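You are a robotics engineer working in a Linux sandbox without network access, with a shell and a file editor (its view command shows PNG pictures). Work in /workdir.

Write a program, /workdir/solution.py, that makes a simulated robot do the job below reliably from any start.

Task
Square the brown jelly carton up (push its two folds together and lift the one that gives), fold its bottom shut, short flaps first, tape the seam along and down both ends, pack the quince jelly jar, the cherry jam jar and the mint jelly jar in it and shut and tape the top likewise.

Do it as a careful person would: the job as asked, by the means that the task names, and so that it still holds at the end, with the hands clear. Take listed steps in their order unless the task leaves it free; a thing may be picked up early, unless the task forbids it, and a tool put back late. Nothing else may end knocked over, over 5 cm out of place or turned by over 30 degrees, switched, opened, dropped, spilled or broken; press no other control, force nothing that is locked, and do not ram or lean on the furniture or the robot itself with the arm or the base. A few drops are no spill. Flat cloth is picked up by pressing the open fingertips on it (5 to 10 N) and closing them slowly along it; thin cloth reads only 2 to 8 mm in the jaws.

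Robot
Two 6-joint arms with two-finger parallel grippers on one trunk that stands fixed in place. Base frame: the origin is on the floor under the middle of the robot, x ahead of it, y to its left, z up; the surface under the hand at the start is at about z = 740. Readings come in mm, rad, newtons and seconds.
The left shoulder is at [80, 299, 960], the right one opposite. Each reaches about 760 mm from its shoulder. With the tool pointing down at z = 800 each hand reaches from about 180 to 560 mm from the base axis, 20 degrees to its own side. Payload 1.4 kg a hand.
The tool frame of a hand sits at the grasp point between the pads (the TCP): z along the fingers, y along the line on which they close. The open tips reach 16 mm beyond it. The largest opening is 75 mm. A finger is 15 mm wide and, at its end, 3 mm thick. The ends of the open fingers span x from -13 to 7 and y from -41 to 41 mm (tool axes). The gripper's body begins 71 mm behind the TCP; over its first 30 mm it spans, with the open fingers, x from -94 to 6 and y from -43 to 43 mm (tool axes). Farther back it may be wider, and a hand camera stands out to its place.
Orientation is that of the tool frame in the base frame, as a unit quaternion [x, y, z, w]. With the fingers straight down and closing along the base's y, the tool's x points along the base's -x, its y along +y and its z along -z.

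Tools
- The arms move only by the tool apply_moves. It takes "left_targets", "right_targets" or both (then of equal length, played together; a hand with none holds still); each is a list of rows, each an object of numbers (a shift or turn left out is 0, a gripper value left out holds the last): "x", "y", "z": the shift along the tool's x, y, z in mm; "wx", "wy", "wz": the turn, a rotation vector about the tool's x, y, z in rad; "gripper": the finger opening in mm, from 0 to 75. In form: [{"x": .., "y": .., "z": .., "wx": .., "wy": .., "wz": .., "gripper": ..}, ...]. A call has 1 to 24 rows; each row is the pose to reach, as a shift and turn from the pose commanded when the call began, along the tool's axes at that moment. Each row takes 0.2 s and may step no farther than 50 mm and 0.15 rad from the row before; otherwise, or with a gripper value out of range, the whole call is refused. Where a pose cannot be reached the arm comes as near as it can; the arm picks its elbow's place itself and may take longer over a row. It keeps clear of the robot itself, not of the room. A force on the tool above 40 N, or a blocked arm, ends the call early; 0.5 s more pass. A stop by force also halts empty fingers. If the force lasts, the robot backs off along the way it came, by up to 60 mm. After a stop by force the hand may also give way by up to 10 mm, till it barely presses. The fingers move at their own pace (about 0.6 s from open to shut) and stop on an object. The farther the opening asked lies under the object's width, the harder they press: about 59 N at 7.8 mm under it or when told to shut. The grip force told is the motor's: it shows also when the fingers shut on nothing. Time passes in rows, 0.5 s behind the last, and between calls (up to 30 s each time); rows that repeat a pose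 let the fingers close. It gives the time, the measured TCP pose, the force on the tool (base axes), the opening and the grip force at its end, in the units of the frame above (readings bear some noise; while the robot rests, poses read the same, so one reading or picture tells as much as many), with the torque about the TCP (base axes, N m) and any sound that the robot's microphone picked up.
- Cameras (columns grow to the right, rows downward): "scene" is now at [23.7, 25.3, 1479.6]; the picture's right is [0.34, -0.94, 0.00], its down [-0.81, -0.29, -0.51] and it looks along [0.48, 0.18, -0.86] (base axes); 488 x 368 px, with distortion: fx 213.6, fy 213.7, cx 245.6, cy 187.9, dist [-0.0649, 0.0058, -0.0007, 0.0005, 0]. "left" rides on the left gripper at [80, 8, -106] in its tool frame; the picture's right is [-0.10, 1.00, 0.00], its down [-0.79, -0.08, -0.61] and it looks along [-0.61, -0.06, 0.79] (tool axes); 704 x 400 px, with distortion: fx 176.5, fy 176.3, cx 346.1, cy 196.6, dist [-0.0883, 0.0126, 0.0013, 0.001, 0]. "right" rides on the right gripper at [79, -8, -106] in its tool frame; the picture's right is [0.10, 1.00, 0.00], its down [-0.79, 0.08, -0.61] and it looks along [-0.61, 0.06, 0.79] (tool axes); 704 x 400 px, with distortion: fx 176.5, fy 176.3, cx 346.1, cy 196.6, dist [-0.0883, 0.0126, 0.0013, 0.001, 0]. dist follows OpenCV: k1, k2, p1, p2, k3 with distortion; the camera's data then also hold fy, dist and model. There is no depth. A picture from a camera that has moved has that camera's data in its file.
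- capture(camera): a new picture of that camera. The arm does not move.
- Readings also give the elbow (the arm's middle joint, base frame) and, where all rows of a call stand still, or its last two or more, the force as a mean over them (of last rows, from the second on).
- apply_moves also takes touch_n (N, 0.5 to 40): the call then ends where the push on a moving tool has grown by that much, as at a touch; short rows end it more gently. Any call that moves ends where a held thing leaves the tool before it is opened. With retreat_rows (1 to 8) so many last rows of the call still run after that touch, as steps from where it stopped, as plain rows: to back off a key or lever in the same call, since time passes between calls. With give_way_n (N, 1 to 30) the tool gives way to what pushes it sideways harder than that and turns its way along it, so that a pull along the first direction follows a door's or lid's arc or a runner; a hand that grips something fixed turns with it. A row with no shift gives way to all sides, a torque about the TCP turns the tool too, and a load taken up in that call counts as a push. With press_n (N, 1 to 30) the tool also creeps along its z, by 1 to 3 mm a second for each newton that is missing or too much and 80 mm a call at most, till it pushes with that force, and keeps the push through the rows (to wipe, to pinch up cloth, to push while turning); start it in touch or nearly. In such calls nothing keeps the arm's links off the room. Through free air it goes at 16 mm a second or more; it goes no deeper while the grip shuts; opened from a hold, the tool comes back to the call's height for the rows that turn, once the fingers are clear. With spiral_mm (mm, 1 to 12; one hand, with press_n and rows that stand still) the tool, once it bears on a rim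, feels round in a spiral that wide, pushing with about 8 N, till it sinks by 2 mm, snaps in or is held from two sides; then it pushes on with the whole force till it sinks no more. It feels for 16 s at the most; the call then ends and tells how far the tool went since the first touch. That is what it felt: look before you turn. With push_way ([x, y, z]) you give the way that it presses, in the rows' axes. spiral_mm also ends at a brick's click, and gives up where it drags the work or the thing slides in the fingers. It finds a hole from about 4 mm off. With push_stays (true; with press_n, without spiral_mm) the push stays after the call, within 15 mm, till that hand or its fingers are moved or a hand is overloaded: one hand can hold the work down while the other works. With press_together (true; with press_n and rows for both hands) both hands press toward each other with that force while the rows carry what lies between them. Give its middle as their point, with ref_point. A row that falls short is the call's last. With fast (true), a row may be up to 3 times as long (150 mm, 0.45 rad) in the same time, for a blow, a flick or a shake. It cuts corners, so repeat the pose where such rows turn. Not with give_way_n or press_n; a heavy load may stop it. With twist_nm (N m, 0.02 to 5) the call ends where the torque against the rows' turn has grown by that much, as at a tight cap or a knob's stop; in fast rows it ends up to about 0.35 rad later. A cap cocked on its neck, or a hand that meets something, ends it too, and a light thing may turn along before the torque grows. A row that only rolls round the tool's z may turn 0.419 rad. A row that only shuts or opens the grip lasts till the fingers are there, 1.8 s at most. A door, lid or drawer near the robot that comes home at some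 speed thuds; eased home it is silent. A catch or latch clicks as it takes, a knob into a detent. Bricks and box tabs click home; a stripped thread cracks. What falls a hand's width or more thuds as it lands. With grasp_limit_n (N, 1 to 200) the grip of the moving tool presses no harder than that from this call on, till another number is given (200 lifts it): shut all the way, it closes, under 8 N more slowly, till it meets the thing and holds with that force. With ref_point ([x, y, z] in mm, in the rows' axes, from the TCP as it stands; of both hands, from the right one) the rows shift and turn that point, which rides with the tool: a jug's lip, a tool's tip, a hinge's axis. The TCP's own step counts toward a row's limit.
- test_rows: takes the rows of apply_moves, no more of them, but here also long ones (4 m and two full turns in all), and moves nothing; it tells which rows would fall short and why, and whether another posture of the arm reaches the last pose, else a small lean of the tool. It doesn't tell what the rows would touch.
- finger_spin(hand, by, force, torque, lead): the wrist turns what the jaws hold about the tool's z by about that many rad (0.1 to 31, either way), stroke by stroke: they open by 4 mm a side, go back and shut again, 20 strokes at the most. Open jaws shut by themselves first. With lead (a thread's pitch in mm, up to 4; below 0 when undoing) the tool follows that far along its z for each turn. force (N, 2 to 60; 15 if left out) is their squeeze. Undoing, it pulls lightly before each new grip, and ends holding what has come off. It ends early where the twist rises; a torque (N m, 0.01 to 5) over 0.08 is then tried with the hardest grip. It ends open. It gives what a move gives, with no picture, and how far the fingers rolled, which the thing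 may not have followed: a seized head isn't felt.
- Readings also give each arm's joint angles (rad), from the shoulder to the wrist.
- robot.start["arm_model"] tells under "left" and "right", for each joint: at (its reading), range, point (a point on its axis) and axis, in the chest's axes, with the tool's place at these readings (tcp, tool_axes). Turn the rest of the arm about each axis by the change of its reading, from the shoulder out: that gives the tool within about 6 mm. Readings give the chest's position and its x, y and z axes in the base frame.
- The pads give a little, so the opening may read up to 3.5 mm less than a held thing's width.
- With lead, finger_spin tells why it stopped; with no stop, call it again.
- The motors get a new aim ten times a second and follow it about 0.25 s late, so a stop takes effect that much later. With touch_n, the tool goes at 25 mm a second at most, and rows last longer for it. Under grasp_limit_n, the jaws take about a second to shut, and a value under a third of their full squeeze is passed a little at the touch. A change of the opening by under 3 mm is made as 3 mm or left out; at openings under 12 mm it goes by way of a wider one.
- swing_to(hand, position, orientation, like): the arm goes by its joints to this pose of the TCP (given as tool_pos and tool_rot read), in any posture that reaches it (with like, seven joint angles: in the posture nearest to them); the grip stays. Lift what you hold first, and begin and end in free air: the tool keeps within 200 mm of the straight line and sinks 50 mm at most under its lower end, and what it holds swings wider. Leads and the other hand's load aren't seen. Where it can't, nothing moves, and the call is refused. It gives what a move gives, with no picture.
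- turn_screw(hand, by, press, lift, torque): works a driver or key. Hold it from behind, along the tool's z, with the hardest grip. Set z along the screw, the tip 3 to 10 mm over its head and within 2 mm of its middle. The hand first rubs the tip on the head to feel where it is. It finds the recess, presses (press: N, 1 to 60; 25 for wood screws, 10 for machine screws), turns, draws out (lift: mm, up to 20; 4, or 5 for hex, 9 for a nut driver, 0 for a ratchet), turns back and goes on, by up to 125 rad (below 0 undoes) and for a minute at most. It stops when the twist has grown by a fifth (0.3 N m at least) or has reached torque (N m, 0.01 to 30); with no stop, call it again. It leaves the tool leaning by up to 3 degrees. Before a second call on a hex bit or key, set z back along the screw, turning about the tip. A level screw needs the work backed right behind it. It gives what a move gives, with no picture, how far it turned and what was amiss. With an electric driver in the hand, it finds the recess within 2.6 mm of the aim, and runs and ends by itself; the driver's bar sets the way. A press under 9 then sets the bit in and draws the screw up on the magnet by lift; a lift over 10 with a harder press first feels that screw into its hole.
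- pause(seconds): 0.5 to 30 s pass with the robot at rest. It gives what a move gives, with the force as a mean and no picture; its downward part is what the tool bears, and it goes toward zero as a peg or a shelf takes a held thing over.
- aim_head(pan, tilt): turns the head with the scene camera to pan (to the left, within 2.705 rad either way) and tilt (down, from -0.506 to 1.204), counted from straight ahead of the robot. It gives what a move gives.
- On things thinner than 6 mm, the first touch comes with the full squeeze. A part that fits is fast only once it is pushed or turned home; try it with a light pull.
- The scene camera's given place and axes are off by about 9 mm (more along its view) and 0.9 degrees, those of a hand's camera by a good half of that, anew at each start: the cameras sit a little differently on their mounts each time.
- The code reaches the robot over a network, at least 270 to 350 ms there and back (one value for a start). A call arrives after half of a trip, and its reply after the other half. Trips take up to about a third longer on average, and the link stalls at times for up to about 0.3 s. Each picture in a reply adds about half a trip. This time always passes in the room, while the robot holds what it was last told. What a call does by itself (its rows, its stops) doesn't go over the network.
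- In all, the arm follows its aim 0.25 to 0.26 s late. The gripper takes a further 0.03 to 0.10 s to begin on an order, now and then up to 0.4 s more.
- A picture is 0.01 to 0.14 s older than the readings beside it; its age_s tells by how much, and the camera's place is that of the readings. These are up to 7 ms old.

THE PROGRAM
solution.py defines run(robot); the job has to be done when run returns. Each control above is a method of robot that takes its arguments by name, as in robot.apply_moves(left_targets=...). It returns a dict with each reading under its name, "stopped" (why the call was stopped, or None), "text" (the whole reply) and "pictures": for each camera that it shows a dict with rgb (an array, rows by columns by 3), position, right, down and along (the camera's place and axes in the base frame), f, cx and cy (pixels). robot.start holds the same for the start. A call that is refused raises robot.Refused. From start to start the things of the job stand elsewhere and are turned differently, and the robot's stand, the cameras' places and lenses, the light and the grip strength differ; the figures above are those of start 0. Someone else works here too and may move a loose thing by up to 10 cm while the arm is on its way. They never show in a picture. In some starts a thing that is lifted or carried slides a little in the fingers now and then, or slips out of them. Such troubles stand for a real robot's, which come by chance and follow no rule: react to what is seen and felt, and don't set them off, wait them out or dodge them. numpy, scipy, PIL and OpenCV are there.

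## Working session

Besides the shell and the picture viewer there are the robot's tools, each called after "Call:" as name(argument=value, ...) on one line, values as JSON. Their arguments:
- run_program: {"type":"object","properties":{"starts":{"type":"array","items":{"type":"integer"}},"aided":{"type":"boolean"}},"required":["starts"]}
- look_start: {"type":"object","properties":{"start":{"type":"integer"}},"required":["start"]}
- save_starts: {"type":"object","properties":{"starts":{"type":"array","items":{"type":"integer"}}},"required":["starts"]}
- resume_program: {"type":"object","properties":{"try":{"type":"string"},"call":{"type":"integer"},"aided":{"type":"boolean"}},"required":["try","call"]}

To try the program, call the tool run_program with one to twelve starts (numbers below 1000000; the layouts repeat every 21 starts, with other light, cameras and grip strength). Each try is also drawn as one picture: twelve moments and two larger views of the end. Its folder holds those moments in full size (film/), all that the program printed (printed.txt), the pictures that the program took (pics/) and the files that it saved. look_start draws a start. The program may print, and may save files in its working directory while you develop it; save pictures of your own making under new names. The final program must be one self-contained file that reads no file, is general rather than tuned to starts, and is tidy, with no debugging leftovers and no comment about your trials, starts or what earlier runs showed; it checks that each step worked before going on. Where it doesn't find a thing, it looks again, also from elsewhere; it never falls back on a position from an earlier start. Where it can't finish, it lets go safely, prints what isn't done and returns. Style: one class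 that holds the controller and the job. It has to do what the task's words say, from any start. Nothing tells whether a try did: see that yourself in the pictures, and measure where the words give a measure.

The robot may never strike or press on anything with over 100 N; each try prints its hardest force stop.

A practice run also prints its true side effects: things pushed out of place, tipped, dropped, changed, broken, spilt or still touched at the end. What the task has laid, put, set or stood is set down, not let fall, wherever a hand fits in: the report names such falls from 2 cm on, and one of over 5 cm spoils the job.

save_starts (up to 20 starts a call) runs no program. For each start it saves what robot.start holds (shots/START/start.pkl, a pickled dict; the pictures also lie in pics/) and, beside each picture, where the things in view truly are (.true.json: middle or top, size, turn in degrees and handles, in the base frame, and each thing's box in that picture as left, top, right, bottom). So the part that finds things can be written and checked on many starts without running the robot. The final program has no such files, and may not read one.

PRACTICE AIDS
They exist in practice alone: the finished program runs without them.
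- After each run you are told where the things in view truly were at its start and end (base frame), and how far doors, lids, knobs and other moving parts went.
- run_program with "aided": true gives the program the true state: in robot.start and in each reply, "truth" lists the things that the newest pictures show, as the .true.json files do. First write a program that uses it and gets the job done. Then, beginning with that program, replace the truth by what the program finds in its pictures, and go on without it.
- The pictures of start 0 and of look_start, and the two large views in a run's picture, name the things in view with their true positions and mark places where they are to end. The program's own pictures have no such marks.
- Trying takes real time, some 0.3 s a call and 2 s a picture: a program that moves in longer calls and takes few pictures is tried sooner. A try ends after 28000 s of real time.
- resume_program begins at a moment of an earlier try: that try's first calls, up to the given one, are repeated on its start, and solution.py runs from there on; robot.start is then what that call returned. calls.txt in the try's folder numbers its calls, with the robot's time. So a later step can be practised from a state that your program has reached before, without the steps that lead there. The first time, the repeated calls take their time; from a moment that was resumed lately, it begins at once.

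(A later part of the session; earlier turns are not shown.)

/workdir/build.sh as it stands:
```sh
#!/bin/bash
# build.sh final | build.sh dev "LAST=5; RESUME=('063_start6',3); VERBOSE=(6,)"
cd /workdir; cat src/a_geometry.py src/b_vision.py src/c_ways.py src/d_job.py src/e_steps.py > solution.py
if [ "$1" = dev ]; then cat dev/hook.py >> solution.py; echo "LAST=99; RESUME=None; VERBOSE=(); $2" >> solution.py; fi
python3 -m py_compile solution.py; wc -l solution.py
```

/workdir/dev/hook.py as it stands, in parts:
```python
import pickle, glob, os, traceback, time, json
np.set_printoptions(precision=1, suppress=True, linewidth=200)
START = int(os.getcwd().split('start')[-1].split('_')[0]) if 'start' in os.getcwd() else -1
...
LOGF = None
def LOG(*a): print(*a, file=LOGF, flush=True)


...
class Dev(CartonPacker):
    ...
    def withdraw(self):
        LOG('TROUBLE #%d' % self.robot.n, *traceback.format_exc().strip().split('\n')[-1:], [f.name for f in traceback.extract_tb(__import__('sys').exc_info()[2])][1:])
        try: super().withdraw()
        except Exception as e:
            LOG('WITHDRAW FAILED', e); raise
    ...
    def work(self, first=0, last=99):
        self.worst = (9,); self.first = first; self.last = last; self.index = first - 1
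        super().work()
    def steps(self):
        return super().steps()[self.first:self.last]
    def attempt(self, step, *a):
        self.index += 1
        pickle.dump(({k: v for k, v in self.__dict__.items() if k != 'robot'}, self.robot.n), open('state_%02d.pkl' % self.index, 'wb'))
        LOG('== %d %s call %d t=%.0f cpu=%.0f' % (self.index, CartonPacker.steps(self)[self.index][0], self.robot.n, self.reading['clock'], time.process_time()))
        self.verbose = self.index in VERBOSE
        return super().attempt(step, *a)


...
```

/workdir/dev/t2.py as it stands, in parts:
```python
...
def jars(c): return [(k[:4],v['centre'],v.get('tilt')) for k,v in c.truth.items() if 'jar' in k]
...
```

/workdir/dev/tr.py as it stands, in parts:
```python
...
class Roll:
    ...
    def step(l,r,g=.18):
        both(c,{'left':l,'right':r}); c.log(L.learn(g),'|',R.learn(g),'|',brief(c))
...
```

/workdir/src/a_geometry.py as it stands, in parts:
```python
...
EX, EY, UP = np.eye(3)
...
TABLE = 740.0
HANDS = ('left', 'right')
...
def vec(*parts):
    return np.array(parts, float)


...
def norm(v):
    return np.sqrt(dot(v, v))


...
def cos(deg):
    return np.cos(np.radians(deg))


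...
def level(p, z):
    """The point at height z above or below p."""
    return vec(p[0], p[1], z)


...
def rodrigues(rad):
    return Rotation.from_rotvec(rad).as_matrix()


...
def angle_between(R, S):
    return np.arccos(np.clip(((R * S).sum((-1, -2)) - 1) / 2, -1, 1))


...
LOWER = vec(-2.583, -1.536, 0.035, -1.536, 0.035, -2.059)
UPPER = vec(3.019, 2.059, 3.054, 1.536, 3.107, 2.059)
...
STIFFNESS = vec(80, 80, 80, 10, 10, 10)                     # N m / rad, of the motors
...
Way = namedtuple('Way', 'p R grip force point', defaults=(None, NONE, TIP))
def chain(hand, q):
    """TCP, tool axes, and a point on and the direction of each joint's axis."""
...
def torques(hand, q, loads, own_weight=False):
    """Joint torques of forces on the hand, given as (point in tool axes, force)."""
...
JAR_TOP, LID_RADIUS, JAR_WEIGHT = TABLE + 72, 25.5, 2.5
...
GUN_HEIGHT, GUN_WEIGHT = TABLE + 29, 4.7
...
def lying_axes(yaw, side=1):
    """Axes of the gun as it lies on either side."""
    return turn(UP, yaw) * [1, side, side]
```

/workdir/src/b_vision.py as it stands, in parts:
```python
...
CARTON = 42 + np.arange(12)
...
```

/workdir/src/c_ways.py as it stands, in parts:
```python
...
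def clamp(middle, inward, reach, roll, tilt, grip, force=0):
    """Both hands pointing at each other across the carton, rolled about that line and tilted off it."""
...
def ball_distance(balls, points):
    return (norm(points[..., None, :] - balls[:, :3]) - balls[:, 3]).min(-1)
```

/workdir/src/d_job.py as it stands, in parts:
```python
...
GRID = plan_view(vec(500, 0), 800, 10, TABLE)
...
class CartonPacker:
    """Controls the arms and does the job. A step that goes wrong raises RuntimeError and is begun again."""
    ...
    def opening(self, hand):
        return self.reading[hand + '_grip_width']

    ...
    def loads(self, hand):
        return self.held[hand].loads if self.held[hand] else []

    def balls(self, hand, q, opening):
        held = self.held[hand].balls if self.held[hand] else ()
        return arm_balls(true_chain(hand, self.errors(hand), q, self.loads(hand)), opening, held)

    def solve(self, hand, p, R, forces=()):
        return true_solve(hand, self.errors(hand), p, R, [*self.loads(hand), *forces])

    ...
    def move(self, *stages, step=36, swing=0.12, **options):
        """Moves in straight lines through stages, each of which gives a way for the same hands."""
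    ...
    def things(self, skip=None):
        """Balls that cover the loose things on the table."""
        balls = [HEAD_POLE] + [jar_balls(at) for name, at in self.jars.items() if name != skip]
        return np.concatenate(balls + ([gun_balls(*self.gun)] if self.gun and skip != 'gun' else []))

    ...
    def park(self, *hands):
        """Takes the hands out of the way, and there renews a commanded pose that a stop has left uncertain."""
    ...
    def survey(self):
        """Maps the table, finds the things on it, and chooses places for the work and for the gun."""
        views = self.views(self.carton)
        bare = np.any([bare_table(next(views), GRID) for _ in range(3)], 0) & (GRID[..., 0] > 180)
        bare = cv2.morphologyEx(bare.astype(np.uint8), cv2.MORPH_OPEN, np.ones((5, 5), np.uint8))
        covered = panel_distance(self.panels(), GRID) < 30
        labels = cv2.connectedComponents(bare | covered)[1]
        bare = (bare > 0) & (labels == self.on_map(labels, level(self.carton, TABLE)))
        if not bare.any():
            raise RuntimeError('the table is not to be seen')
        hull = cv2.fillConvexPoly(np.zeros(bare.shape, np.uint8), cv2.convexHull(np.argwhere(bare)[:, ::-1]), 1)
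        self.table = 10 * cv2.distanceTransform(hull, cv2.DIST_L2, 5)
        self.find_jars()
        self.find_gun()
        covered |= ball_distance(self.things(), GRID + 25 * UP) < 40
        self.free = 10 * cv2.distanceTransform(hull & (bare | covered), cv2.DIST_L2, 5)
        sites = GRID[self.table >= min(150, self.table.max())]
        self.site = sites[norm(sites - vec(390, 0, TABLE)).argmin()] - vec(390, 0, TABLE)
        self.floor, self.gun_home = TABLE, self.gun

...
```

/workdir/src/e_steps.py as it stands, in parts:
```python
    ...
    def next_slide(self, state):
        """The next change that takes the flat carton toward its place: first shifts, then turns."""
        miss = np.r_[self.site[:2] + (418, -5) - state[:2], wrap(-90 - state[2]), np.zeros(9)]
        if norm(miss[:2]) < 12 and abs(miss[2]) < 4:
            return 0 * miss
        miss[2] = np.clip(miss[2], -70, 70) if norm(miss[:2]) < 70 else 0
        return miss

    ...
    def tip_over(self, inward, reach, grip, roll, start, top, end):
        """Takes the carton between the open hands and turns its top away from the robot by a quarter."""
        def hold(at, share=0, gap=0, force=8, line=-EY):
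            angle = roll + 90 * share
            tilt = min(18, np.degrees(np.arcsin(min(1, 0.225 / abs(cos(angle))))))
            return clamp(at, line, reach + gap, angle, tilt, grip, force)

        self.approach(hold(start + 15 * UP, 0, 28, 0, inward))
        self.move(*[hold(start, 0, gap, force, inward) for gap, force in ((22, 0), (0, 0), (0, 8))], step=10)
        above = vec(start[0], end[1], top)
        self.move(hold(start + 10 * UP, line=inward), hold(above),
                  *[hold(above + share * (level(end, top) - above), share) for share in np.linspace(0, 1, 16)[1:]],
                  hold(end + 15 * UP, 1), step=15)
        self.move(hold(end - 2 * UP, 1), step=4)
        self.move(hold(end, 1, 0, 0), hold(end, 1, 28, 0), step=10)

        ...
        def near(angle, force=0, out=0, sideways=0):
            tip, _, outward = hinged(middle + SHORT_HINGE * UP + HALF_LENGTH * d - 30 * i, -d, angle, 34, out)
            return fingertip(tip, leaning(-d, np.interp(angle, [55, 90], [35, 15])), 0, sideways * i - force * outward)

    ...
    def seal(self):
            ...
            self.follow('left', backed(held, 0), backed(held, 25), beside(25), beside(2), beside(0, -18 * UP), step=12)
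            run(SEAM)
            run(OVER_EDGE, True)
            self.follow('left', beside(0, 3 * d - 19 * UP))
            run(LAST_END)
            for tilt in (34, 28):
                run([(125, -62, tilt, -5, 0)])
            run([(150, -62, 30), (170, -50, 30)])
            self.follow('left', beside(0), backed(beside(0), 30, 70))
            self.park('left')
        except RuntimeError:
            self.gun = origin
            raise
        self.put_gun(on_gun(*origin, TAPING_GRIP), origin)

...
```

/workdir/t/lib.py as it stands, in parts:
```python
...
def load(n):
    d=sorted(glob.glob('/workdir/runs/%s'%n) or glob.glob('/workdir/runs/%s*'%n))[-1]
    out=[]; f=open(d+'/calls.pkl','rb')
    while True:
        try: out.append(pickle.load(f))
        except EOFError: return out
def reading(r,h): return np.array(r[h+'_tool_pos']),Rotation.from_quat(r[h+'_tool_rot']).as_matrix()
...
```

Call:
run_program(starts=[6,11], aided=true)

```text
start 6: the program crashed; ended at 0 s after 0 calls; force stops 0; side effects: none; picture: runs/063_start6/film.png
truly, at the start (base frame, mm): quince jelly jar middle [517.0, 249.0, 776.0], turned 7.0 degrees; brown jelly carton inside top [435.0, 36.0, 818.0], turned -104.0 degrees; cherry jam jar middle [635.0, -6.0, 776.0], turned -33.0 degrees; mint jelly jar middle [336.0, -267.0, 776.0], turned -78.0 degrees; brown jelly carton back bottom flap middle [356.0, -99.0, 751.0], turned to 0.0 degrees (shut 90.0, open 0.0); brown jelly carton left bottom flap middle [404.0, 80.0, 748.0], turned to 0.0 degrees (shut 90.0, open 0.0); brown jelly carton back wall middle [442.0, -121.0, 751.0], turned to 178.0 degrees (shut 90.0, open 0.0); brown jelly carton front bottom flap middle [392.0, 46.0, 742.0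], turned to 0.0 degrees (shut 90.0, open 0.0); brown jelly carton left wall middle [487.0, 59.0, 748.0], turned to 2.0 degrees (shut 90.0, open 0.0); brown jelly carton back top flap middle [528.0, -142.0, 751.0], turned to 0.0 degrees (shut 90.0, open 0.0); brown jelly carton left top flap middle [569.0, 38.0, 748.0], turned to 0.0 degrees (shut 90.0, open 0.0); blue tape gun middle [539.0, -406.0, 769.0], turned 10.0 degrees
truly, at the end (base frame, mm): quince jelly jar middle [517.0, 249.0, 776.0], turned 7.0 degrees; brown jelly carton inside top [435.0, 36.0, 818.0], turned -104.0 degrees; cherry jam jar middle [635.0, -6.0, 776.0], turned -33.0 degrees; mint jelly jar middle [336.0, -267.0, 776.0], turned -78.0 degrees; brown jelly carton back bottom flap middle [356.0, -99.0, 751.0], turned to 0.0 degrees (shut 90.0, open 0.0); brown jelly carton left bottom flap middle [404.0, 80.0, 748.0], turned to 0.0 degrees (shut 90.0, open 0.0); brown jelly carton back wall middle [442.0, -121.0, 751.0], turned to 178.0 degrees (shut 90.0, open 0.0); brown jelly carton front bottom flap middle [392.0, 46.0, 742.0], turned to 0.0 degrees (shut 90.0, open 0.0); brown jelly carton left wall middle [487.0, 59.0, 748.0], turned to 2.0 degrees (shut 90.0, open 0.0); brown jelly carton back top flap middle [528.0, -142.0, 751.0], turned to 0.0 degrees (shut 90.0, open 0.0); brown jelly carton left top flap middle [569.0, 38.0, 748.0], turned to 0.0 degrees (shut 90.0, open 0.0); blue tape gun middle [539.0, -406.0, 769.0], turned 10.0 degrees
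truly, parts that move: brown jelly carton back bottom flap turns from 90 (shut) to 0 (open) degrees: 0 at the start, 0 to 0 on the way, 0 at the end; brown jelly carton left bottom flap turns from 90 (shut) to 0 (open) degrees: 0 at the start, 0 to 0 on the way, 0 at the end; brown jelly carton back wall turns from 90 (shut) to 0 (open) degrees: 178 at the start, 178 to 178 on the way, 178 at the end; brown jelly carton front bottom flap turns from 90 (shut) to 0 (open) degrees: 0 at the start, 0 to 0 on the way, 0 at the end; brown jelly carton left wall turns from 90 (shut) to 0 (open) degrees: 2 at the start, 2 to 2 on the way, 2 at the end; brown jelly carton back top flap turns from 90 (shut) to 0 (open) degrees: 0 at the start, 0 to 0 on the way, 0 at the end; brown jelly carton left top flap turns from 90 (shut) to 0 (open) degrees: 0 at the start, 0 to 0 on the way, 0 at the end
Traceback (most recent call last):
  File "solution.py", line 1817, in run
    job.work(first, LAST)
    ~~~~~~~~^^^^^^^^^^^^^
  File "solution.py", line 1796, in work
    super().work()
    ~~~~~~~~~~~~^^
  File "solution.py", line 1696, in work
    trouble = self.attempt(*step)
  File "solution.py", line 1801, in attempt
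    pickle.dump(({k: v for k, v in self.__dict__.items() if k != 'robot'}, self.robot.n), open('state_%02d.pkl' % self.index, 'wb'))
    ~~~~~~~~~~~^^^^^^^^^^^^^^^^^^^^^^^^^^^^^^^^^^^^^^^^^^^^^^^^^^^^^^^^^^^^^^^^^^^^^^^^^^^^^^^^^^^^^^^^^^^^^^^^^^^^^^^^^^^^^^^^^^^^^
_pickle.PicklingError: Can't pickle <class '<run_path>.Way'>: import of module '<run_path>' failed

start 11: the program crashed; ended at 0 s after 0 calls; force stops 0; side effects: none; picture: runs/063_start11/film.png
truly, at the start (base frame, mm): quince jelly jar middle [514.0, -2.0, 776.0], turned -115.0 degrees; brown jelly carton inside top [548.0, -180.0, 818.0], turned -152.0 degrees; cherry jam jar middle [689.0, -18.0, 776.0], turned 92.0 degrees; mint jelly jar middle [401.0, -95.0, 776.0], turned -78.0 degrees; brown jelly carton right bottom flap middle [366.0, -230.0, 744.0], turned to -0.0 degrees (shut 90.0, open 0.0); brown jelly carton back bottom flap middle [395.0, -210.0, 751.0], turned to 0.0 degrees (shut 90.0, open 0.0); brown jelly carton back wall middle [436.0, -289.0, 751.0], turned to 178.0 degrees (shut 90.0, open 0.0); brown jelly carton back top flap middle [478.0, -368.0, 751.0], turned to 0.0 degrees (shut 90.0, open 0.0); brown jelly carton front bottom flap middle [528.0, -141.0, 742.0], turned to 0.0 degrees (shut 90.0, open 0.0); brown jelly carton left bottom flap middle [561.0, -128.0, 748.0], turned to 0.0 degrees (shut 90.0, open 0.0); brown jelly carton left wall middle [600.0, -203.0, 748.0], turned to 2.0 degrees (shut 90.0, open 0.0); blue tape gun middle [306.0, -527.0, 769.0], turned -35.0 degrees; brown jelly carton left top flap middle [640.0, -278.0, 748.0], turned to 0.0 degrees (shut 90.0, open 0.0)
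truly, at the end (base frame, mm): quince jelly jar middle [514.0, -2.0, 776.0], turned -115.0 degrees; brown jelly carton inside top [548.0, -180.0, 818.0], turned -152.0 degrees; cherry jam jar middle [689.0, -18.0, 776.0], turned 92.0 degrees; mint jelly jar middle [401.0, -95.0, 776.0], turned -78.0 degrees; brown jelly carton right bottom flap middle [366.0, -230.0, 744.0], turned to -0.0 degrees (shut 90.0, open 0.0); brown jelly carton back bottom flap middle [395.0, -210.0, 751.0], turned to 0.0 degrees (shut 90.0, open 0.0); brown jelly carton back wall middle [436.0, -289.0, 751.0], turned to 178.0 degrees (shut 90.0, open 0.0); brown jelly carton back top flap middle [478.0, -368.0, 751.0], turned to 0.0 degrees (shut 90.0, open 0.0); brown jelly carton front bottom flap middle [528.0, -141.0, 742.0], turned to 0.0 degrees (shut 90.0, open 0.0); brown jelly carton left bottom flap middle [561.0, -128.0, 748.0], turned to 0.0 degrees (shut 90.0, open 0.0); brown jelly carton left wall middle [600.0, -203.0, 748.0], turned to 2.0 degrees (shut 90.0, open 0.0); blue tape gun middle [306.0, -527.0, 769.0], turned -35.0 degrees; brown jelly carton left top flap middle [640.0, -278.0, 748.0], turned to 0.0 degrees (shut 90.0, open 0.0)
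truly, parts that move: brown jelly carton right bottom flap turns from 90 (shut) to 0 (open) degrees: -0 at the start, -0 to -0 on the way, -0 at the end; brown jelly carton back bottom flap turns from 90 (shut) to 0 (open) degrees: 0 at the start, 0 to 0 on the way, 0 at the end; brown jelly carton back wall turns from 90 (shut) to 0 (open) degrees: 178 at the start, 178 to 178 on the way, 178 at the end; brown jelly carton back top flap turns from 90 (shut) to 0 (open) degrees: 0 at the start, 0 to 0 on the way, 0 at the end; brown jelly carton front bottom flap turns from 90 (shut) to 0 (open) degrees: 0 at the start, 0 to 0 on the way, 0 at the end; brown jelly carton left bottom flap turns from 90 (shut) to 0 (open) degrees: 0 at the start, 0 to 0 on the way, 0 at the end; brown jelly carton left wall turns from 90 (shut) to 0 (open) degrees: 2 at the start, 2 to 2 on the way, 2 at the end; brown jelly carton left top flap turns from 90 (shut) to 0 (open) degrees: 0 at the start, 0 to 0 on the way, 0 at the end
Traceback (most recent call last):
  File "solution.py", line 1817, in run
    job.work(first, LAST)
    ~~~~~~~~^^^^^^^^^^^^^
  File "solution.py", line 1796, in work
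    super().work()
    ~~~~~~~~~~~~^^
  File "solution.py", line 1696, in work
    trouble = self.attempt(*step)
  File "solution.py", line 1801, in attempt
    pickle.dump(({k: v for k, v in self.__dict__.items() if k != 'robot'}, self.robot.n), open('state_%02d.pkl' % self.index, 'wb'))
    ~~~~~~~~~~~^^^^^^^^^^^^^^^^^^^^^^^^^^^^^^^^^^^^^^^^^^^^^^^^^^^^^^^^^^^^^^^^^^^^^^^^^^^^^^^^^^^^^^^^^^^^^^^^^^^^^^^^^^^^^^^^^^^^^
_pickle.PicklingError: Can't pickle <class '<run_path>.Way'>: import of module '<run_path>' failed
```

```bash
cd /workdir; for d in $(ls -d runs/063*); do echo $d; cut -c1-220 $d/log.txt; done
```

```text
runs/063_start11
Traceback (most recent call last):
  File "solution.py", line 1817, in run
    job.work(first, LAST)
    ~~~~~~~~^^^^^^^^^^^^^
  File "solution.py", line 1796, in work
    super().work()
    ~~~~~~~~~~~~^^
  File "solution.py", line 1696, in work
    trouble = self.attempt(*step)
  File "solution.py", line 1801, in attempt
    pickle.dump(({k: v for k, v in self.__dict__.items() if k != 'robot'}, self.robot.n), open('state_%02d.pkl' % self.index, 'wb'))
    ~~~~~~~~~~~^^^^^^^^^^^^^^^^^^^^^^^^^^^^^^^^^^^^^^^^^^^^^^^^^^^^^^^^^^^^^^^^^^^^^^^^^^^^^^^^^^^^^^^^^^^^^^^^^^^^^^^^^^^^^^^^^^^^^
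_pickle.PicklingError: Can't pickle <class '<run_path>.Way'>: import of module '<run_path>' failed

runs/063_start6
Traceback (most recent call last):
  File "solution.py", line 1817, in run
    job.work(first, LAST)
    ~~~~~~~~^^^^^^^^^^^^^
  File "solution.py", line 1796, in work
    super().work()
    ~~~~~~~~~~~~^^
  File "solution.py", line 1696, in work
    trouble = self.attempt(*step)
  File "solution.py", line 1801, in attempt
    pickle.dump(({k: v for k, v in self.__dict__.items() if k != 'robot'}, self.robot.n), open('state_%02d.pkl' % self.index, 'wb'))
    ~~~~~~~~~~~^^^^^^^^^^^^^^^^^^^^^^^^^^^^^^^^^^^^^^^^^^^^^^^^^^^^^^^^^^^^^^^^^^^^^^^^^^^^^^^^^^^^^^^^^^^^^^^^^^^^^^^^^^^^^^^^^^^^^
_pickle.PicklingError: Can't pickle <class '<run_path>.Way'>: import of module '<run_path>' failed
```

```bash
cd /workdir; python3 - <<'EOF'
s=open('dev/hook.py').read()
s=s.replace("np.set_printoptions(precision=1,","import sys, types\nsys.modules['waymod'] = types.ModuleType('waymod'); sys.modules['waymod'].Way = Way; Way.__module__ = 'waymod'\nnp.set_printoptions(precision=1,")
open('dev/hook.py','w').write(s)
EOF
cat > t/dry.py <<'EOF'
import os,sys,pickle,json
os.chdir('/workdir/tmp')
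for f in 'a_geometry b_vision c_ways d_job e_steps'.split(): exec(compile(open('/workdir/src/%s.py'%f).read(),f,'exec'))
exec(compile(open('/workdir/dev/hook.py').read(),'hook','exec')); VERBOSE=(); LOGF=sys.stdout
class Fake:
    Refused=ValueError
    def __init__(s,k):
        s.start=pickle.load(open('/workdir/shots/%d/start.pkl'%min(k,19),'rb')); s.r={k:v for k,v in s.start.items() if k!='pictures'}; s.r['text']=''; s.r['stopped']=None; s.n=0; s.truth=[]
    def apply_moves(s,**kw):
        s.n+=1; s.r=dict(s.r); J=s.job
        for h in HANDS:
            rows=kw.get(h+'_targets')
            if not rows: continue
            a=np.array([[0]*6]+[[r[k] for k in('x','y','z','wx','wy','wz')] for r in rows]); R=rodrigues(a[:,3:])
            assert norm(np.diff(a[:,:3],axis=0)).max()<50 and angle_between(R[1:],R[:-1]).max()<.15
            q=J.command[h].copy()
            for _ in range(3): q=J.command[h]+torques(h,q,J.loads(h)+[(J.goal[h].point,-J.goal[h].force)])/STIFFNESS
            s.r[h+'_joint angles']=np.insert(q,2,0)
            for r in rows:
                if 'gripper' in r: s.r[h+'_grip_width']=max(r['gripper'],{35:52,200:22}.get(kw.get('grasp_limit_n'),0) if J.picking else 0)
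        s.r['clock']+=0.2*len(a)+0.7; return s.r
    def pause(s,seconds): return s.r
    def swing_to(s,**k): return s.r
    def aim_head(s,**k): return s.r
LOW=np.full(GRID.shape[:2]+(30,),2000.)
class Dry(Dev):
    picking=False; record=True
    def look(s,name): return None
    def locate(s): s.guesses=[]
    def confirm(s): pass
    def find_jars(s): pass
    def find_gun(s): pass
    def read_flaps(s,flaps,a,b): return np.full(len(flaps),90)
    def pick(s,hand,way,*a):
        s.picking=True; Dev.pick(s,hand,way,*a); s.picking=False
    def note(s,hand,q):
        c,r=s.balls(hand,q,s.opening(hand))
        if s.index in RECORD:
            for p,rr in zip(c,r):
                if p[2]-rr<840:
                    dd=np.maximum(norm((GRID-p)[...,:2])-27,0); LOW[...,s.index]=np.minimum(LOW[...,s.index],np.where(dd<rr,p[2]-np.sqrt(np.maximum(rr*rr-dd*dd,0)),2000))
        if s.index in RECORD:
            g=(ball_distance(s.things(),c)-r).min()
            if g<s.near[0]: s.near=(g,hand,chain(hand,q)[0])
    def aim(s,hand,q,forces=()):
        s.note(hand,q); return Dev.aim(s,hand,q,forces)
    def attempt(s,step,*a):
        s.near=(99,); s.index+=1; name=CartonPacker.steps(s)[s.index][0]; t=s.reading['clock']; c=time.process_time()
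        if step.__name__ in('find_flat_carton','calibrate','survey'): s.park(); return
        r=CartonPacker.attempt(s,step,*a)
        if s.near[0]<5 or not QUIET: print('== %d %s %.0fs cpu %.1f'%(s.index,name,s.reading['clock']-t,time.process_time()-c),s.near if s.near[0]<15 else '')
        return r
RECORD=(6,7,8,9,10,13,17,18); QUIET=False
def dry(k,flat,jars,gun,site=(0,0),table=None,free=None,first=0,last=99):
    F=Fake(k); J=F.job=Dry(F)
    J.estimate[CARTON]=np.r_[flat,2,np.zeros(8)]; J.jars={n:level(p,JAR_TOP) for n,p in jars.items()}; J.gun=J.gun_home=(level(gun,GUN_HEIGHT),lying_axes(gun[2]))
    J.site=vec(*site,0); J.floor=TABLE
    x,y,_=np.moveaxis(GRID,-1,0); J.table=np.clip(np.min([x-180,950-x,700-abs(y)],0),0,None) if table is None else table; J.free=J.table if free is None else free
    globals()['find_jars']=lambda v,m,h:[SimpleNamespace(at=a) for a in J.jars.values()]
    globals()['find_gun']=lambda v,m,h:[SimpleNamespace(at=J.gun[0],axes=J.gun[1])]
    J.work(first,last); return J
if __name__=='__main__':
    J=dry(6,(460,-47,-104),dict(quince=(517,249),cherry=(635,-6),mint=(336,-267)),(539,-406,10))
    print(J.reading['clock']); pickle.dump(LOW,open('low.pkl','wb'))
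EOF
python3 t/dry.py 2>&1 | cut -c1-200 | tail -70
```

```text
Traceback (most recent call last):
  File "/workdir/t/dry.py", line 3, in <module>
    for f in 'a_geometry b_vision c_ways d_job e_steps'.split(): exec(compile(open('/workdir/src/%s.py'%f).read(),f,'exec'))
                                                                      ~~~~~~~^^^^^^^^^^^^^^^^^^^^^^^^^^^^^^^^^^^^^^^^^^^^^^
  File "e_steps", line 4
    def grasp(self, hand, at, slope, height, skip=None):
IndentationError: unexpected indent
```

```bash
cd /workdir; python3 - <<'EOF'
s=open('t/dry.py').read()
s=s.replace("for f in 'a_geometry b_vision c_ways d_job e_steps'.split(): exec(compile(open('/workdir/src/%s.py'%f).read(),f,'exec'))","open('all.py','w').write(''.join(open('/workdir/src/%s.py'%f).read() for f in 'a_geometry b_vision c_ways d_job e_steps'.split())); exec(compile(open('all.py').read(),'/workdir/tmp/all.py','exec'))")
open('t/dry.py','w').write(s)
EOF
python3 t/dry.py 2>&1 | cut -c1-200 | tail -70
```

```text
== 3 find a place for the tape gun 0s cpu 0.0 
  #3 pick right [ 336. -267.  785.] z [0.0, 0.0, -1.0] | 
    width 52
  #9 release right [ 260. -420.  785.] width 52
  #15 pick left [517. 249. 785.] z [-0.0, -0.0, -1.0] | 
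    width 52
  #21 release left [380. 480. 785.] width 52
  #27 pick left [635.   -6.  794.6] z [0.66, -0.35, -0.67] | 
    width 52
  #34 release left [320.  600.  794.6] width 52
== 4 make room 79s cpu 1.4 
== 6 open the carton 22s cpu 1.1 
== 7 square it up 22s cpu 0.4 
TROUBLE #63 NoneType: None []
TROUBLE #64 NoneType: None []
TROUBLE #65 NoneType: None []
TROUBLE #66 NoneType: None []
== 8 turn it bottom up 4s cpu 0.0 
Gave up, as a pose is out of reach. Not done: turn it bottom up; fold the bottom's short flaps; set it for taping; lay the tape gun ready; shut and tape the bottom; turn the carton upright; pack the q
132.7
```

```bash
cd /workdir; python3 - <<'EOF'
s=open('dev/hook.py').read()
s=s.replace("""        LOG('TROUBLE #%d' % self.robot.n, *traceback.format_exc().strip().split('\\n')[-1:], [f.name for f in traceback.extract_tb(__import__('sys').exc_info()[2])][1:])
""","")
s=s.replace("        return super().attempt(step, *a)\n","""        return super().attempt(self.logged(step), *a)
    def logged(self, step):
        def f(*a):
            try: step(*a)
            except Exception as e:
                LOG('TROUBLE #%d' % self.robot.n, str(e)[:200], ['%s:%d' % (f.name, f.lineno) for f in traceback.extract_tb(sys.exc_info()[2])][1:]); raise
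        return f
""")
open('dev/hook.py','w').write(s)
s=open('t/dry.py').read()
s=s.replace("CartonPacker.attempt(s,step,*a)","CartonPacker.attempt(s,s.logged(step),*a)")
open('t/dry.py','w').write(s)
EOF
cat > t/k1.py <<'EOF'
exec(open('/workdir/t/lib.py').read()); exec(open('/workdir/src/c_ways.py').read())
np.set_printoptions(precision=2)
def B(a,k=.225): return min(18,np.degrees(np.arcsin(min(1,k/abs(cos(a))))))
def M(at,a,reach,tilt): 
    return [(lambda q,m:(round(float(m),2),int(np.minimum(q-LOWER,UPPER-q).argmin())+1))(*solve(h,w.p,w.R)) for h,w in clamp(at,-EY,reach,a,tilt,60).items()]
for x in(400,420,440):
  for y in(70,0,-45):
    for a in(-55,-45):
        print(x,y,a,'hover',M(vec(x,y,833),a,142,B(a)),'grip',M(vec(x,y,818),a,114,B(a)),'t10',M(vec(x,y,818),a,114,10),'top',M(vec(x,min(y,0),905),a,114,B(a)))
for x in(390,420,440):
  for y in(0,-45,45):
    print(x,y,[min(m[0] for m in M(vec(x,y,905),a,114,B(a))) for a in range(-55,46,10)],'down',[[m[0] for m in M(vec(x,y,866),a,r,B(a))] for a in (35,45) for r in(114,142)])
EOF
python3 t/k1.py
```

```text
400 70 -55 hover [(-0.55, 6), (0.13, 4)] grip [(-0.01, 6), (0.03, 4)] t10 [(-0.98, 6), (-0.05, 4)] top [(0.37, 5), (0.37, 5)]
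400 70 -45 hover [(-0.47, 6), (0.38, 4)] grip [(-0.03, 6), (0.25, 4)] t10 [(-0.81, 6), (0.1, 4)] top [(0.35, 5), (0.35, 5)]
400 0 -55 hover [(0.27, 5), (0.27, 5)] grip [(0.21, 4), (0.21, 4)] t10 [(0.18, 5), (0.18, 5)] top [(0.37, 5), (0.37, 5)]
400 0 -45 hover [(0.27, 5), (0.27, 5)] grip [(0.35, 5), (0.35, 5)] t10 [(0.18, 5), (0.18, 5)] top [(0.35, 5), (0.35, 5)]
400 -45 -55 hover [(0.2, 4), (-0.06, 6)] grip [(0.06, 4), (0.22, 5)] t10 [(-0.01, 4), (-0.15, 6)] top [(0.39, 3), (0.22, 5)]
400 -45 -45 hover [(0.41, 5), (-0.07, 6)] grip [(0.3, 4), (0.23, 5)] t10 [(0.17, 4), (-0.17, 6)] top [(0.46, 3), (0.23, 5)]
420 70 -55 hover [(-0.44, 6), (0.21, 4)] grip [(0.04, 6), (0.12, 4)] t10 [(-0.87, 6), (0.03, 4)] top [(0.36, 5), (0.36, 5)]
420 70 -45 hover [(-0.4, 6), (0.46, 4)] grip [(0.02, 6), (0.33, 4)] t10 [(-0.73, 6), (0.19, 4)] top [(0.35, 5), (0.35, 5)]
420 0 -55 hover [(0.27, 5), (0.27, 5)] grip [(0.29, 4), (0.29, 4)] t10 [(0.18, 5), (0.18, 5)] top [(0.36, 5), (0.36, 5)]
420 0 -45 hover [(0.28, 5), (0.28, 5)] grip [(0.35, 5), (0.35, 5)] t10 [(0.17, 5), (0.17, 5)] top [(0.35, 5), (0.35, 5)]
420 -45 -55 hover [(0.28, 4), (-0.0, 6)] grip [(0.15, 4), (0.23, 5)] t10 [(0.08, 4), (-0.09, 6)] top [(0.47, 3), (0.23, 5)]
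420 -45 -45 hover [(0.4, 5), (-0.03, 6)] grip [(0.39, 4), (0.24, 5)] t10 [(0.26, 4), (-0.11, 6)] top [(0.48, 5), (0.24, 5)]
440 70 -55 hover [(-0.35, 6), (0.29, 4)] grip [(0.08, 6), (0.2, 4)] t10 [(-0.77, 6), (0.11, 4)] top [(0.35, 5), (0.35, 5)]
440 70 -45 hover [(-0.33, 6), (0.46, 5)] grip [(0.05, 6), (0.41, 4)] t10 [(-0.66, 6), (0.27, 4)] top [(0.34, 5), (0.34, 5)]
440 0 -55 hover [(0.27, 5), (0.27, 5)] grip [(0.35, 5), (0.35, 5)] t10 [(0.18, 5), (0.18, 5)] top [(0.35, 5), (0.35, 5)]
440 0 -45 hover [(0.28, 5), (0.28, 5)] grip [(0.34, 5), (0.34, 5)] t10 [(0.17, 5), (0.17, 5)] top [(0.34, 5), (0.34, 5)]
440 -45 -55 hover [(0.36, 4), (0.04, 6)] grip [(0.23, 4), (0.23, 5)] t10 [(0.16, 4), (-0.04, 6)] top [(0.49, 5), (0.23, 5)]
440 -45 -45 hover [(0.39, 5), (0.02, 6)] grip [(0.46, 4), (0.24, 5)] t10 [(0.29, 5), (-0.06, 6)] top [(0.46, 5), (0.24, 5)]
390 0 [0.34, 0.36, 0.3, 0.25, 0.22, 0.2, 0.19, 0.19, 0.2, 0.21, 0.01] down [[0.21, 0.21], [0.13, 0.13], [0.12, 0.12], [-0.06, -0.06]]
390 -45 [0.22, 0.23, 0.21, 0.15, 0.12, 0.13, 0.16, 0.2, 0.05, -0.1, -0.25] down [[0.19, 0.01], [0.2, -0.14], [0.19, -0.15], [0.21, -0.27]]
390 45 [0.22, 0.23, 0.21, 0.15, 0.12, 0.13, 0.16, 0.2, 0.05, -0.1, -0.25] down [[0.01, 0.19], [-0.14, 0.2], [-0.15, 0.19], [-0.27, 0.21]]
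420 0 [0.36, 0.35, 0.29, 0.25, 0.22, 0.2, 0.19, 0.19, 0.2, 0.16, -0.11] down [[0.22, 0.22], [0.03, 0.03], [-0.0, -0.0], [-0.18, -0.18]]
420 -45 [0.23, 0.24, 0.21, 0.18, 0.15, 0.16, 0.19, 0.14, -0.02, -0.19, -0.36] down [[0.19, -0.08], [0.2, -0.23], [0.19, -0.26], [0.13, -0.38]]
420 45 [0.23, 0.24, 0.21, 0.18, 0.15, 0.16, 0.19, 0.14, -0.02, -0.19, -0.36] down [[-0.08, 0.19], [-0.23, 0.2], [-0.26, 0.19], [-0.38, 0.13]]
440 0 [0.35, 0.34, 0.29, 0.25, 0.22, 0.2, 0.19, 0.19, 0.2, 0.08, -0.2] down [[0.19, 0.19], [-0.04, -0.04], [-0.1, -0.1], [-0.28, -0.28]]
440 -45 [0.23, 0.24, 0.21, 0.19, 0.17, 0.18, 0.2, 0.1, -0.08, -0.26, -0.46] down [[0.19, -0.15], [0.2, -0.31], [0.2, -0.36], [0.03, -0.49]]
440 45 [0.23, 0.24, 0.21, 0.19, 0.17, 0.18, 0.2, 0.1, -0.08, -0.26, -0.46] down [[-0.15, 0.19], [-0.31, 0.2], [-0.36, 0.2], [-0.49, 0.03]]
```

```bash
cd /workdir; python3 - <<'EOF'
s=open('src/e_steps.py').read()
s=s.replace("""            return clamp(at, line, reach + gap, angle, tilt, grip, force)
""","""            return clamp(at, line, reach + gap, angle, tilt + gap / 3, grip, force)
""")
s=s.replace("self.site[:2] + (418, -5) - state[:2]","self.site[:2] + (418, -28) - state[:2]")
s=s.replace("self.move(hold(end, 1, 0, 0), hold(end, 1, 28, 0), step=10)","self.move(hold(end, 1, 0, 0), hold(end, 1, 8, 0), hold(end, 0.85, 26, 0), step=10)")
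open('src/e_steps.py','w').write(s)
s=open('src/d_job.py').read()
s=s.replace("min(150, self.table.max())","min(125, self.table.max())")
open('src/d_job.py','w').write(s)
EOF
python3 t/dry.py 2>&1 | cut -c1-200 | tail -n +11 | head -70
```

```text
== 4 make room 78s cpu 1.3 
== 6 open the carton 22s cpu 1.1 
== 7 square it up 22s cpu 0.4 
== 8 turn it bottom up 30s cpu 0.5 
== 9 fold the bottom's short flaps 21s cpu 0.2 
== 10 set it for taping 17s cpu 0.2 
  #85 pick right [ 492.8 -431.9  764. ] z [0.0, 0.0, -1.0] | 
    width 22
  #91 release right [ 406.6 -492.3  764. ] width 22
== 11 lay the tape gun ready 20s cpu 0.1 
  #114 pick right [ 406.6 -492.3  764. ] z [0.06, 0.34, -0.94] | 
    width 22
TROUBLE #142 a pose is out of reach ['seal:1657', 'follow:813', 'move:806']
  #146 release right [ 406.6 -492.3  764. ] width 22
  #170 pick right [ 406.6 -492.3  764. ] z [0.06, 0.34, -0.94] | 
    width 22
TROUBLE #198 a pose is out of reach ['seal:1657', 'follow:813', 'move:806']
  #202 release right [ 406.6 -492.3  764. ] width 22
  #226 pick right [ 406.6 -492.3  764. ] z [0.06, 0.34, -0.94] | 
    width 22
TROUBLE #254 a pose is out of reach ['seal:1657', 'follow:813', 'move:806']
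  route right 3 0.8s [ 408.7 -492.8  804.5]
  #258 release right [ 406.6 -492.3  764. ] width 22
  #282 pick right [ 406.6 -492.3  764. ] z [0.06, 0.34, -0.94] | 
    width 22
TROUBLE #310 a pose is out of reach ['seal:1657', 'follow:813', 'move:806']
  #315 release right [ 406.6 -492.3  764. ] width 22
== 12 shut and tape the bottom 522s cpu 4.5 
Gave up, as a pose is out of reach. Not done: shut and tape the bottom; turn the carton upright; pack the quince jar; pack the cherry jar; pack the mint jar; fold the top's short flaps; set it for tap
739.0999999999996
```

```bash
cd /workdir; sed -n 1657p tmp/all.py; wc -l src/*; sed -i "s|self.follow('left', beside(0), backed(beside(0), 30, 70))|self.follow('left', beside(0), beside(30))|" src/e_steps.py; python3 t/dry.py 2>&1 | cut -c1-200 | tail -n +21 | head -70
```

```text
            self.follow('left', beside(0), backed(beside(0), 30, 70))
  278 src/a_geometry.py
  341 src/b_vision.py
   77 src/c_ways.py
  452 src/d_job.py
  555 src/e_steps.py
 1703 total
  #114 pick right [ 406.6 -492.3  764. ] z [0.06, 0.34, -0.94] | 
    width 22
  route right 3 0.5s [ 408.7 -492.8  804.5]
  #146 release right [ 406.6 -492.3  764. ] width 22
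== 12 shut and tape the bottom 129s cpu 1.0 
== 13 turn the carton upright 53s cpu 1.0 
  #171 pick left [380. 480. 808.] z [-0.11, 0.13, -0.98] | 
    width 52
  #180 release left [269.  23. 814.] width 52
== 14 pack the quince jar 24s cpu 0.1 
  #186 pick left [320. 600. 808.] z [-0.06, 0.04, -1.0] | 
    width 52
  #195 release left [299. -24. 814.] width 52
== 15 pack the cherry jar 28s cpu 0.2 
  #201 pick right [ 260. -420.  808.] z [0.0, -0.0, -1.0] | 
    width 52
  #210 release right [349.  18. 811.] width 52
== 16 pack the mint jar 28s cpu 0.2 
== 17 fold the top's short flaps 44s cpu 0.4 
== 18 set it for taping 17s cpu 0.1 
  #266 pick right [ 406.6 -492.3  764. ] z [0.06, 0.34, -0.94] | 
    width 22
  #298 release right [ 406.6 -492.3  764. ] width 22
== 19 shut and tape the top 151s cpu 1.3 
  #304 pick right [ 406.6 -492.3  764. ] z [0.0, 0.0, -1.0] | 
    width 22
  #310 release right [ 492.8 -431.9  764. ] width 22
== 20 put the tape gun back 21s cpu 0.1 
== 21 take the hands clear 0s cpu 0.0 
712.2999999999998
```

```bash
cd /workdir; cat > t/k2.py <<'EOF'
import pickle,numpy as np
L=pickle.load(open('/workdir/tmp/low.pkl','rb'))
ys=range(560,-561,-20)
print('     '+''.join('|' if y%100==0 else ' ' for y in ys))
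for x in range(680,150,-30):
    print('%4d '%x+''.join((lambda k:'.' if not len(k) else '%x'%(k[-1]-5))(np.nonzero(L[(x+300)//10,(y+800)//10]<822)[0]) for y in ys))
EOF
python3 t/k2.py; ./build.sh dev "LAST=10; VERBOSE=(6,7,8)"
```

```text
        |    |    |    |    |    |    |    |    |    |    |   
 680 .........................................................
 650 .........................................................
 620 .........................................................
 590 .........................................................
 560 .........................................................
 530 ........22222222222.....................1111111..........
 500 ......222222232288221.................88111111111........
 470 .....22222333338888888.............888888311111111.......
 440 .....2222233338888888888.222...ccc8888888881111111.......
 410 .......222333388888888888222..ccccc8888888831111.........
 380 ........222233888888888888....ccccc888888883311..........
 350 ........222233888888888888.....ccc8888888883111..........
 320 ........222223888888888888.....8888888888881111..........
 290 ..........2222388888...............3388888.111...........
 260 .........................................................
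 230 .........................................................
 200 .........................................................
 170 .........................................................
1830 solution.py
```

Call:
run_program(starts=[6,11,0], aided=true)

```text
start 6: the program ran to its end; ended at 290 s after 176 calls; force stops 0; side effects: none; picture: runs/064_start6/film.png
truly, at the start (base frame, mm): quince jelly jar middle [517.0, 249.0, 776.0], turned 7.0 degrees; brown jelly carton inside top [435.0, 36.0, 818.0], turned -104.0 degrees; cherry jam jar middle [635.0, -6.0, 776.0], turned -33.0 degrees; mint jelly jar middle [336.0, -267.0, 776.0], turned -78.0 degrees; brown jelly carton back bottom flap middle [356.0, -99.0, 751.0], turned to 0.0 degrees (shut 90.0, open 0.0); brown jelly carton left bottom flap middle [404.0, 80.0, 748.0], turned to 0.0 degrees (shut 90.0, open 0.0); brown jelly carton back wall middle [442.0, -121.0, 751.0], turned to 178.0 degrees (shut 90.0, open 0.0); brown jelly carton front bottom flap middle [392.0, 46.0, 742.0], turned to 0.0 degrees (shut 90.0, open 0.0); brown jelly carton left wall middle [487.0, 59.0, 748.0], turned to 2.0 degrees (shut 90.0, open 0.0); brown jelly carton back top flap middle [528.0, -142.0, 751.0], turned to 0.0 degrees (shut 90.0, open 0.0); brown jelly carton left top flap middle [569.0, 38.0, 748.0], turned to 0.0 degrees (shut 90.0, open 0.0); blue tape gun middle [539.0, -406.0, 769.0], turned 10.0 degrees
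truly, at the end (base frame, mm): brown jelly carton middle [478.0, 25.0, 742.0], turned -104.0 degrees; quince jelly jar middle [594.0, 213.0, 767.0], turned 39.0 degrees; brown jelly carton inside top [435.0, 36.0, 818.0], turned -104.0 degrees; cherry jam jar middle [635.0, -6.0, 776.0], turned -33.0 degrees; mint jelly jar middle [263.0, -419.0, 776.0], turned -116.0 degrees; blue tape gun middle [539.0, -406.0, 769.0], turned 10.0 degrees; brown jelly carton back bottom flap middle [356.0, -99.0, 751.0], turned to 0.0 degrees (shut 90.0, open 0.0); brown jelly carton back wall middle [442.0, -121.0, 751.0], turned to 178.0 degrees (shut 90.0, open 0.0)
truly, parts that move: brown jelly carton back bottom flap turns from 90 (shut) to 0 (open) degrees: 0 at the start, 0 to 0 on the way, 0 at the end; brown jelly carton left bottom flap turns from 90 (shut) to 0 (open) degrees: 0 at the start, 0 to 0 on the way, 0 at the end; brown jelly carton back wall turns from 90 (shut) to 0 (open) degrees: 178 at the start, 178 to 178 on the way, 178 at the end; brown jelly carton front bottom flap turns from 90 (shut) to 0 (open) degrees: 0 at the start, 0 to 0 on the way, 0 at the end; brown jelly carton left wall turns from 90 (shut) to 0 (open) degrees: 2 at the start, 2 to 2 on the way, 2 at the end; brown jelly carton back top flap turns from 90 (shut) to 0 (open) degrees: 0 at the start, 0 to 0 on the way, 0 at the end; brown jelly carton left top flap turns from 90 (shut) to 0 (open) degrees: 0 at the start, 0 to 0 on the way, 0 at the end; brown jelly carton front top flap turns from 90 (shut) to 0 (open) degrees: 0 at the start, 0 to 0 on the way, 0 at the end
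Gave up, as the jar is not where it was. Not done: make room; calibrate there; open the carton; square it up; turn it bottom up; fold the bottom's short flaps

start 11: the program ran to its end; ended at 410 s after 223 calls; force stops 0; side effects: none; picture: runs/064_start11/film.png
truly, at the start (base frame, mm): quince jelly jar middle [514.0, -2.0, 776.0], turned -115.0 degrees; brown jelly carton inside top [548.0, -180.0, 818.0], turned -152.0 degrees; cherry jam jar middle [689.0, -18.0, 776.0], turned 92.0 degrees; mint jelly jar middle [401.0, -95.0, 776.0], turned -78.0 degrees; brown jelly carton right bottom flap middle [366.0, -230.0, 744.0], turned to -0.0 degrees (shut 90.0, open 0.0); brown jelly carton back bottom flap middle [395.0, -210.0, 751.0], turned to 0.0 degrees (shut 90.0, open 0.0); brown jelly carton back wall middle [436.0, -289.0, 751.0], turned to 178.0 degrees (shut 90.0, open 0.0); brown jelly carton back top flap middle [478.0, -368.0, 751.0], turned to 0.0 degrees (shut 90.0, open 0.0); brown jelly carton front bottom flap middle [528.0, -141.0, 742.0], turned to 0.0 degrees (shut 90.0, open 0.0); brown jelly carton left bottom flap middle [561.0, -128.0, 748.0], turned to 0.0 degrees (shut 90.0, open 0.0); brown jelly carton left wall middle [600.0, -203.0, 748.0], turned to 2.0 degrees (shut 90.0, open 0.0); blue tape gun middle [306.0, -527.0, 769.0], turned -35.0 degrees; brown jelly carton left top flap middle [640.0, -278.0, 748.0], turned to 0.0 degrees (shut 90.0, open 0.0)
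truly, at the end (base frame, mm): quince jelly jar middle [283.0, -701.0, 776.0], turned 73.0 degrees; brown jelly carton inside top [548.0, -180.0, 818.0], turned -152.0 degrees; cherry jam jar middle [689.0, -18.0, 776.0], turned 92.0 degrees; mint jelly jar middle [226.0, -618.0, 776.0], turned 110.0 degrees; blue tape gun middle [306.0, -527.0, 769.0], turned -35.0 degrees; brown jelly carton back top flap middle [478.0, -368.0, 751.0], turned to 0.0 degrees (shut 90.0, open 0.0); brown jelly carton back wall middle [436.0, -289.0, 751.0], turned to 178.0 degrees (shut 90.0, open 0.0); brown jelly carton back bottom flap middle [395.0, -210.0, 751.0], turned to 0.0 degrees (shut 90.0, open 0.0)
truly, parts that move: brown jelly carton right bottom flap turns from 90 (shut) to 0 (open) degrees: -0 at the start, -0 to -0 on the way, -0 at the end; brown jelly carton back bottom flap turns from 90 (shut) to 0 (open) degrees: 0 at the start, 0 to 0 on the way, 0 at the end; brown jelly carton back wall turns from 90 (shut) to 0 (open) degrees: 178 at the start, 178 to 178 on the way, 178 at the end; brown jelly carton back top flap turns from 90 (shut) to 0 (open) degrees: 0 at the start, 0 to 0 on the way, 0 at the end; brown jelly carton front bottom flap turns from 90 (shut) to 0 (open) degrees: 0 at the start, 0 to 0 on the way, 0 at the end; brown jelly carton left bottom flap turns from 90 (shut) to 0 (open) degrees: 0 at the start, 0 to 0 on the way, 0 at the end; brown jelly carton left wall turns from 90 (shut) to 0 (open) degrees: 2 at the start, 2 to 2 on the way, 2 at the end; brown jelly carton left top flap turns from 90 (shut) to 0 (open) degrees: 0 at the start, 0 to 0 on the way, 0 at the end
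Gave up, as a jar is not to be seen. Not done: make room; calibrate there; open the carton; square it up; turn it bottom up; fold the bottom's short flaps

start 0: the program ran to its end; ended at 848 s after 487 calls; force stops 0; side effects: none; picture: runs/064_start0/film.png
truly, at the start (base frame, mm): quince jelly jar middle [372.0, 409.0, 776.0], turned 60.0 degrees; brown jelly carton inside top [494.0, 92.0, 818.0], turned 8.0 degrees; cherry jam jar middle [264.0, 201.0, 776.0], turned 71.0 degrees; mint jelly jar middle [477.0, -93.0, 776.0], turned 130.0 degrees; brown jelly carton left bottom flap middle [465.0, 47.0, 748.0], turned to 0.0 degrees (shut 90.0, open 0.0); brown jelly carton left wall middle [453.0, 131.0, 748.0], turned to 2.0 degrees (shut 90.0, open 0.0); brown jelly carton front bottom flap middle [500.0, 48.0, 742.0], turned to 0.0 degrees (shut 90.0, open 0.0); brown jelly carton left top flap middle [441.0, 215.0, 748.0], turned to 0.0 degrees (shut 90.0, open 0.0); brown jelly carton front top flap middle [475.0, 224.0, 742.0], turned to 0.0 degrees (shut 90.0, open 0.0); brown jelly carton back bottom flap middle [648.0, 69.0, 751.0], turned to 0.0 degrees (shut 90.0, open 0.0)
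truly, at the end (base frame, mm): quince jelly jar middle [381.0, 483.0, 776.0], turned 74.0 degrees; brown jelly carton inside top [353.0, -38.0, 818.0], turned -3.0 degrees; cherry jam jar middle [256.0, 480.0, 776.0], turned 139.0 degrees; mint jelly jar middle [259.0, -419.0, 776.0], turned 173.0 degrees; blue tape gun middle [539.0, -306.0, 769.0], turned 10.0 degrees; brown jelly carton left top flap middle [326.0, 93.0, 748.0], turned to 0.0 degrees (shut 90.0, open 0.0); brown jelly carton front top flap middle [361.0, 95.0, 742.0], turned to 0.1 degrees (shut 90.0, open 0.0); brown jelly carton left bottom flap middle [316.0, -76.0, 748.0], turned to 0.0 degrees (shut 90.0, open 0.0); brown jelly carton front bottom flap middle [351.0, -82.0, 742.0], turned to 0.1 degrees (shut 90.0, open 0.0)
truly, parts that move: brown jelly carton left bottom flap turns from 90 (shut) to 0 (open) degrees: 0 at the start, 0 to 0 on the way, 0 at the end; brown jelly carton left wall turns from 90 (shut) to 0 (open) degrees: 2 at the start, 2 to 2 on the way, 2 at the end; brown jelly carton front bottom flap turns from 90 (shut) to 0 (open) degrees: 0 at the start, 0 to 0.1 on the way, 0.1 at the end; brown jelly carton left top flap turns from 90 (shut) to 0 (open) degrees: 0 at the start, 0 to 0 on the way, 0 at the end; brown jelly carton front top flap turns from 90 (shut) to 0 (open) degrees: 0 at the start, 0 to 0.1 on the way, 0.1 at the end; brown jelly carton back bottom flap turns from 90 (shut) to 0 (open) degrees: 0 at the start, 0 to 0.1 on the way, 0.1 at the end; brown jelly carton back top flap turns from 90 (shut) to 0 (open) degrees: 0 at the start, 0 to 0 on the way, 0 at the end; brown jelly carton back wall turns from 90 (shut) to 0 (open) degrees: 178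 at the start, 178 to 178 on the way, 178 at the end
Gave up, as the flat carton does not slide to its place. Not done: make room; calibrate there; open the carton; square it up; turn it bottom up; fold the bottom's short flaps
```

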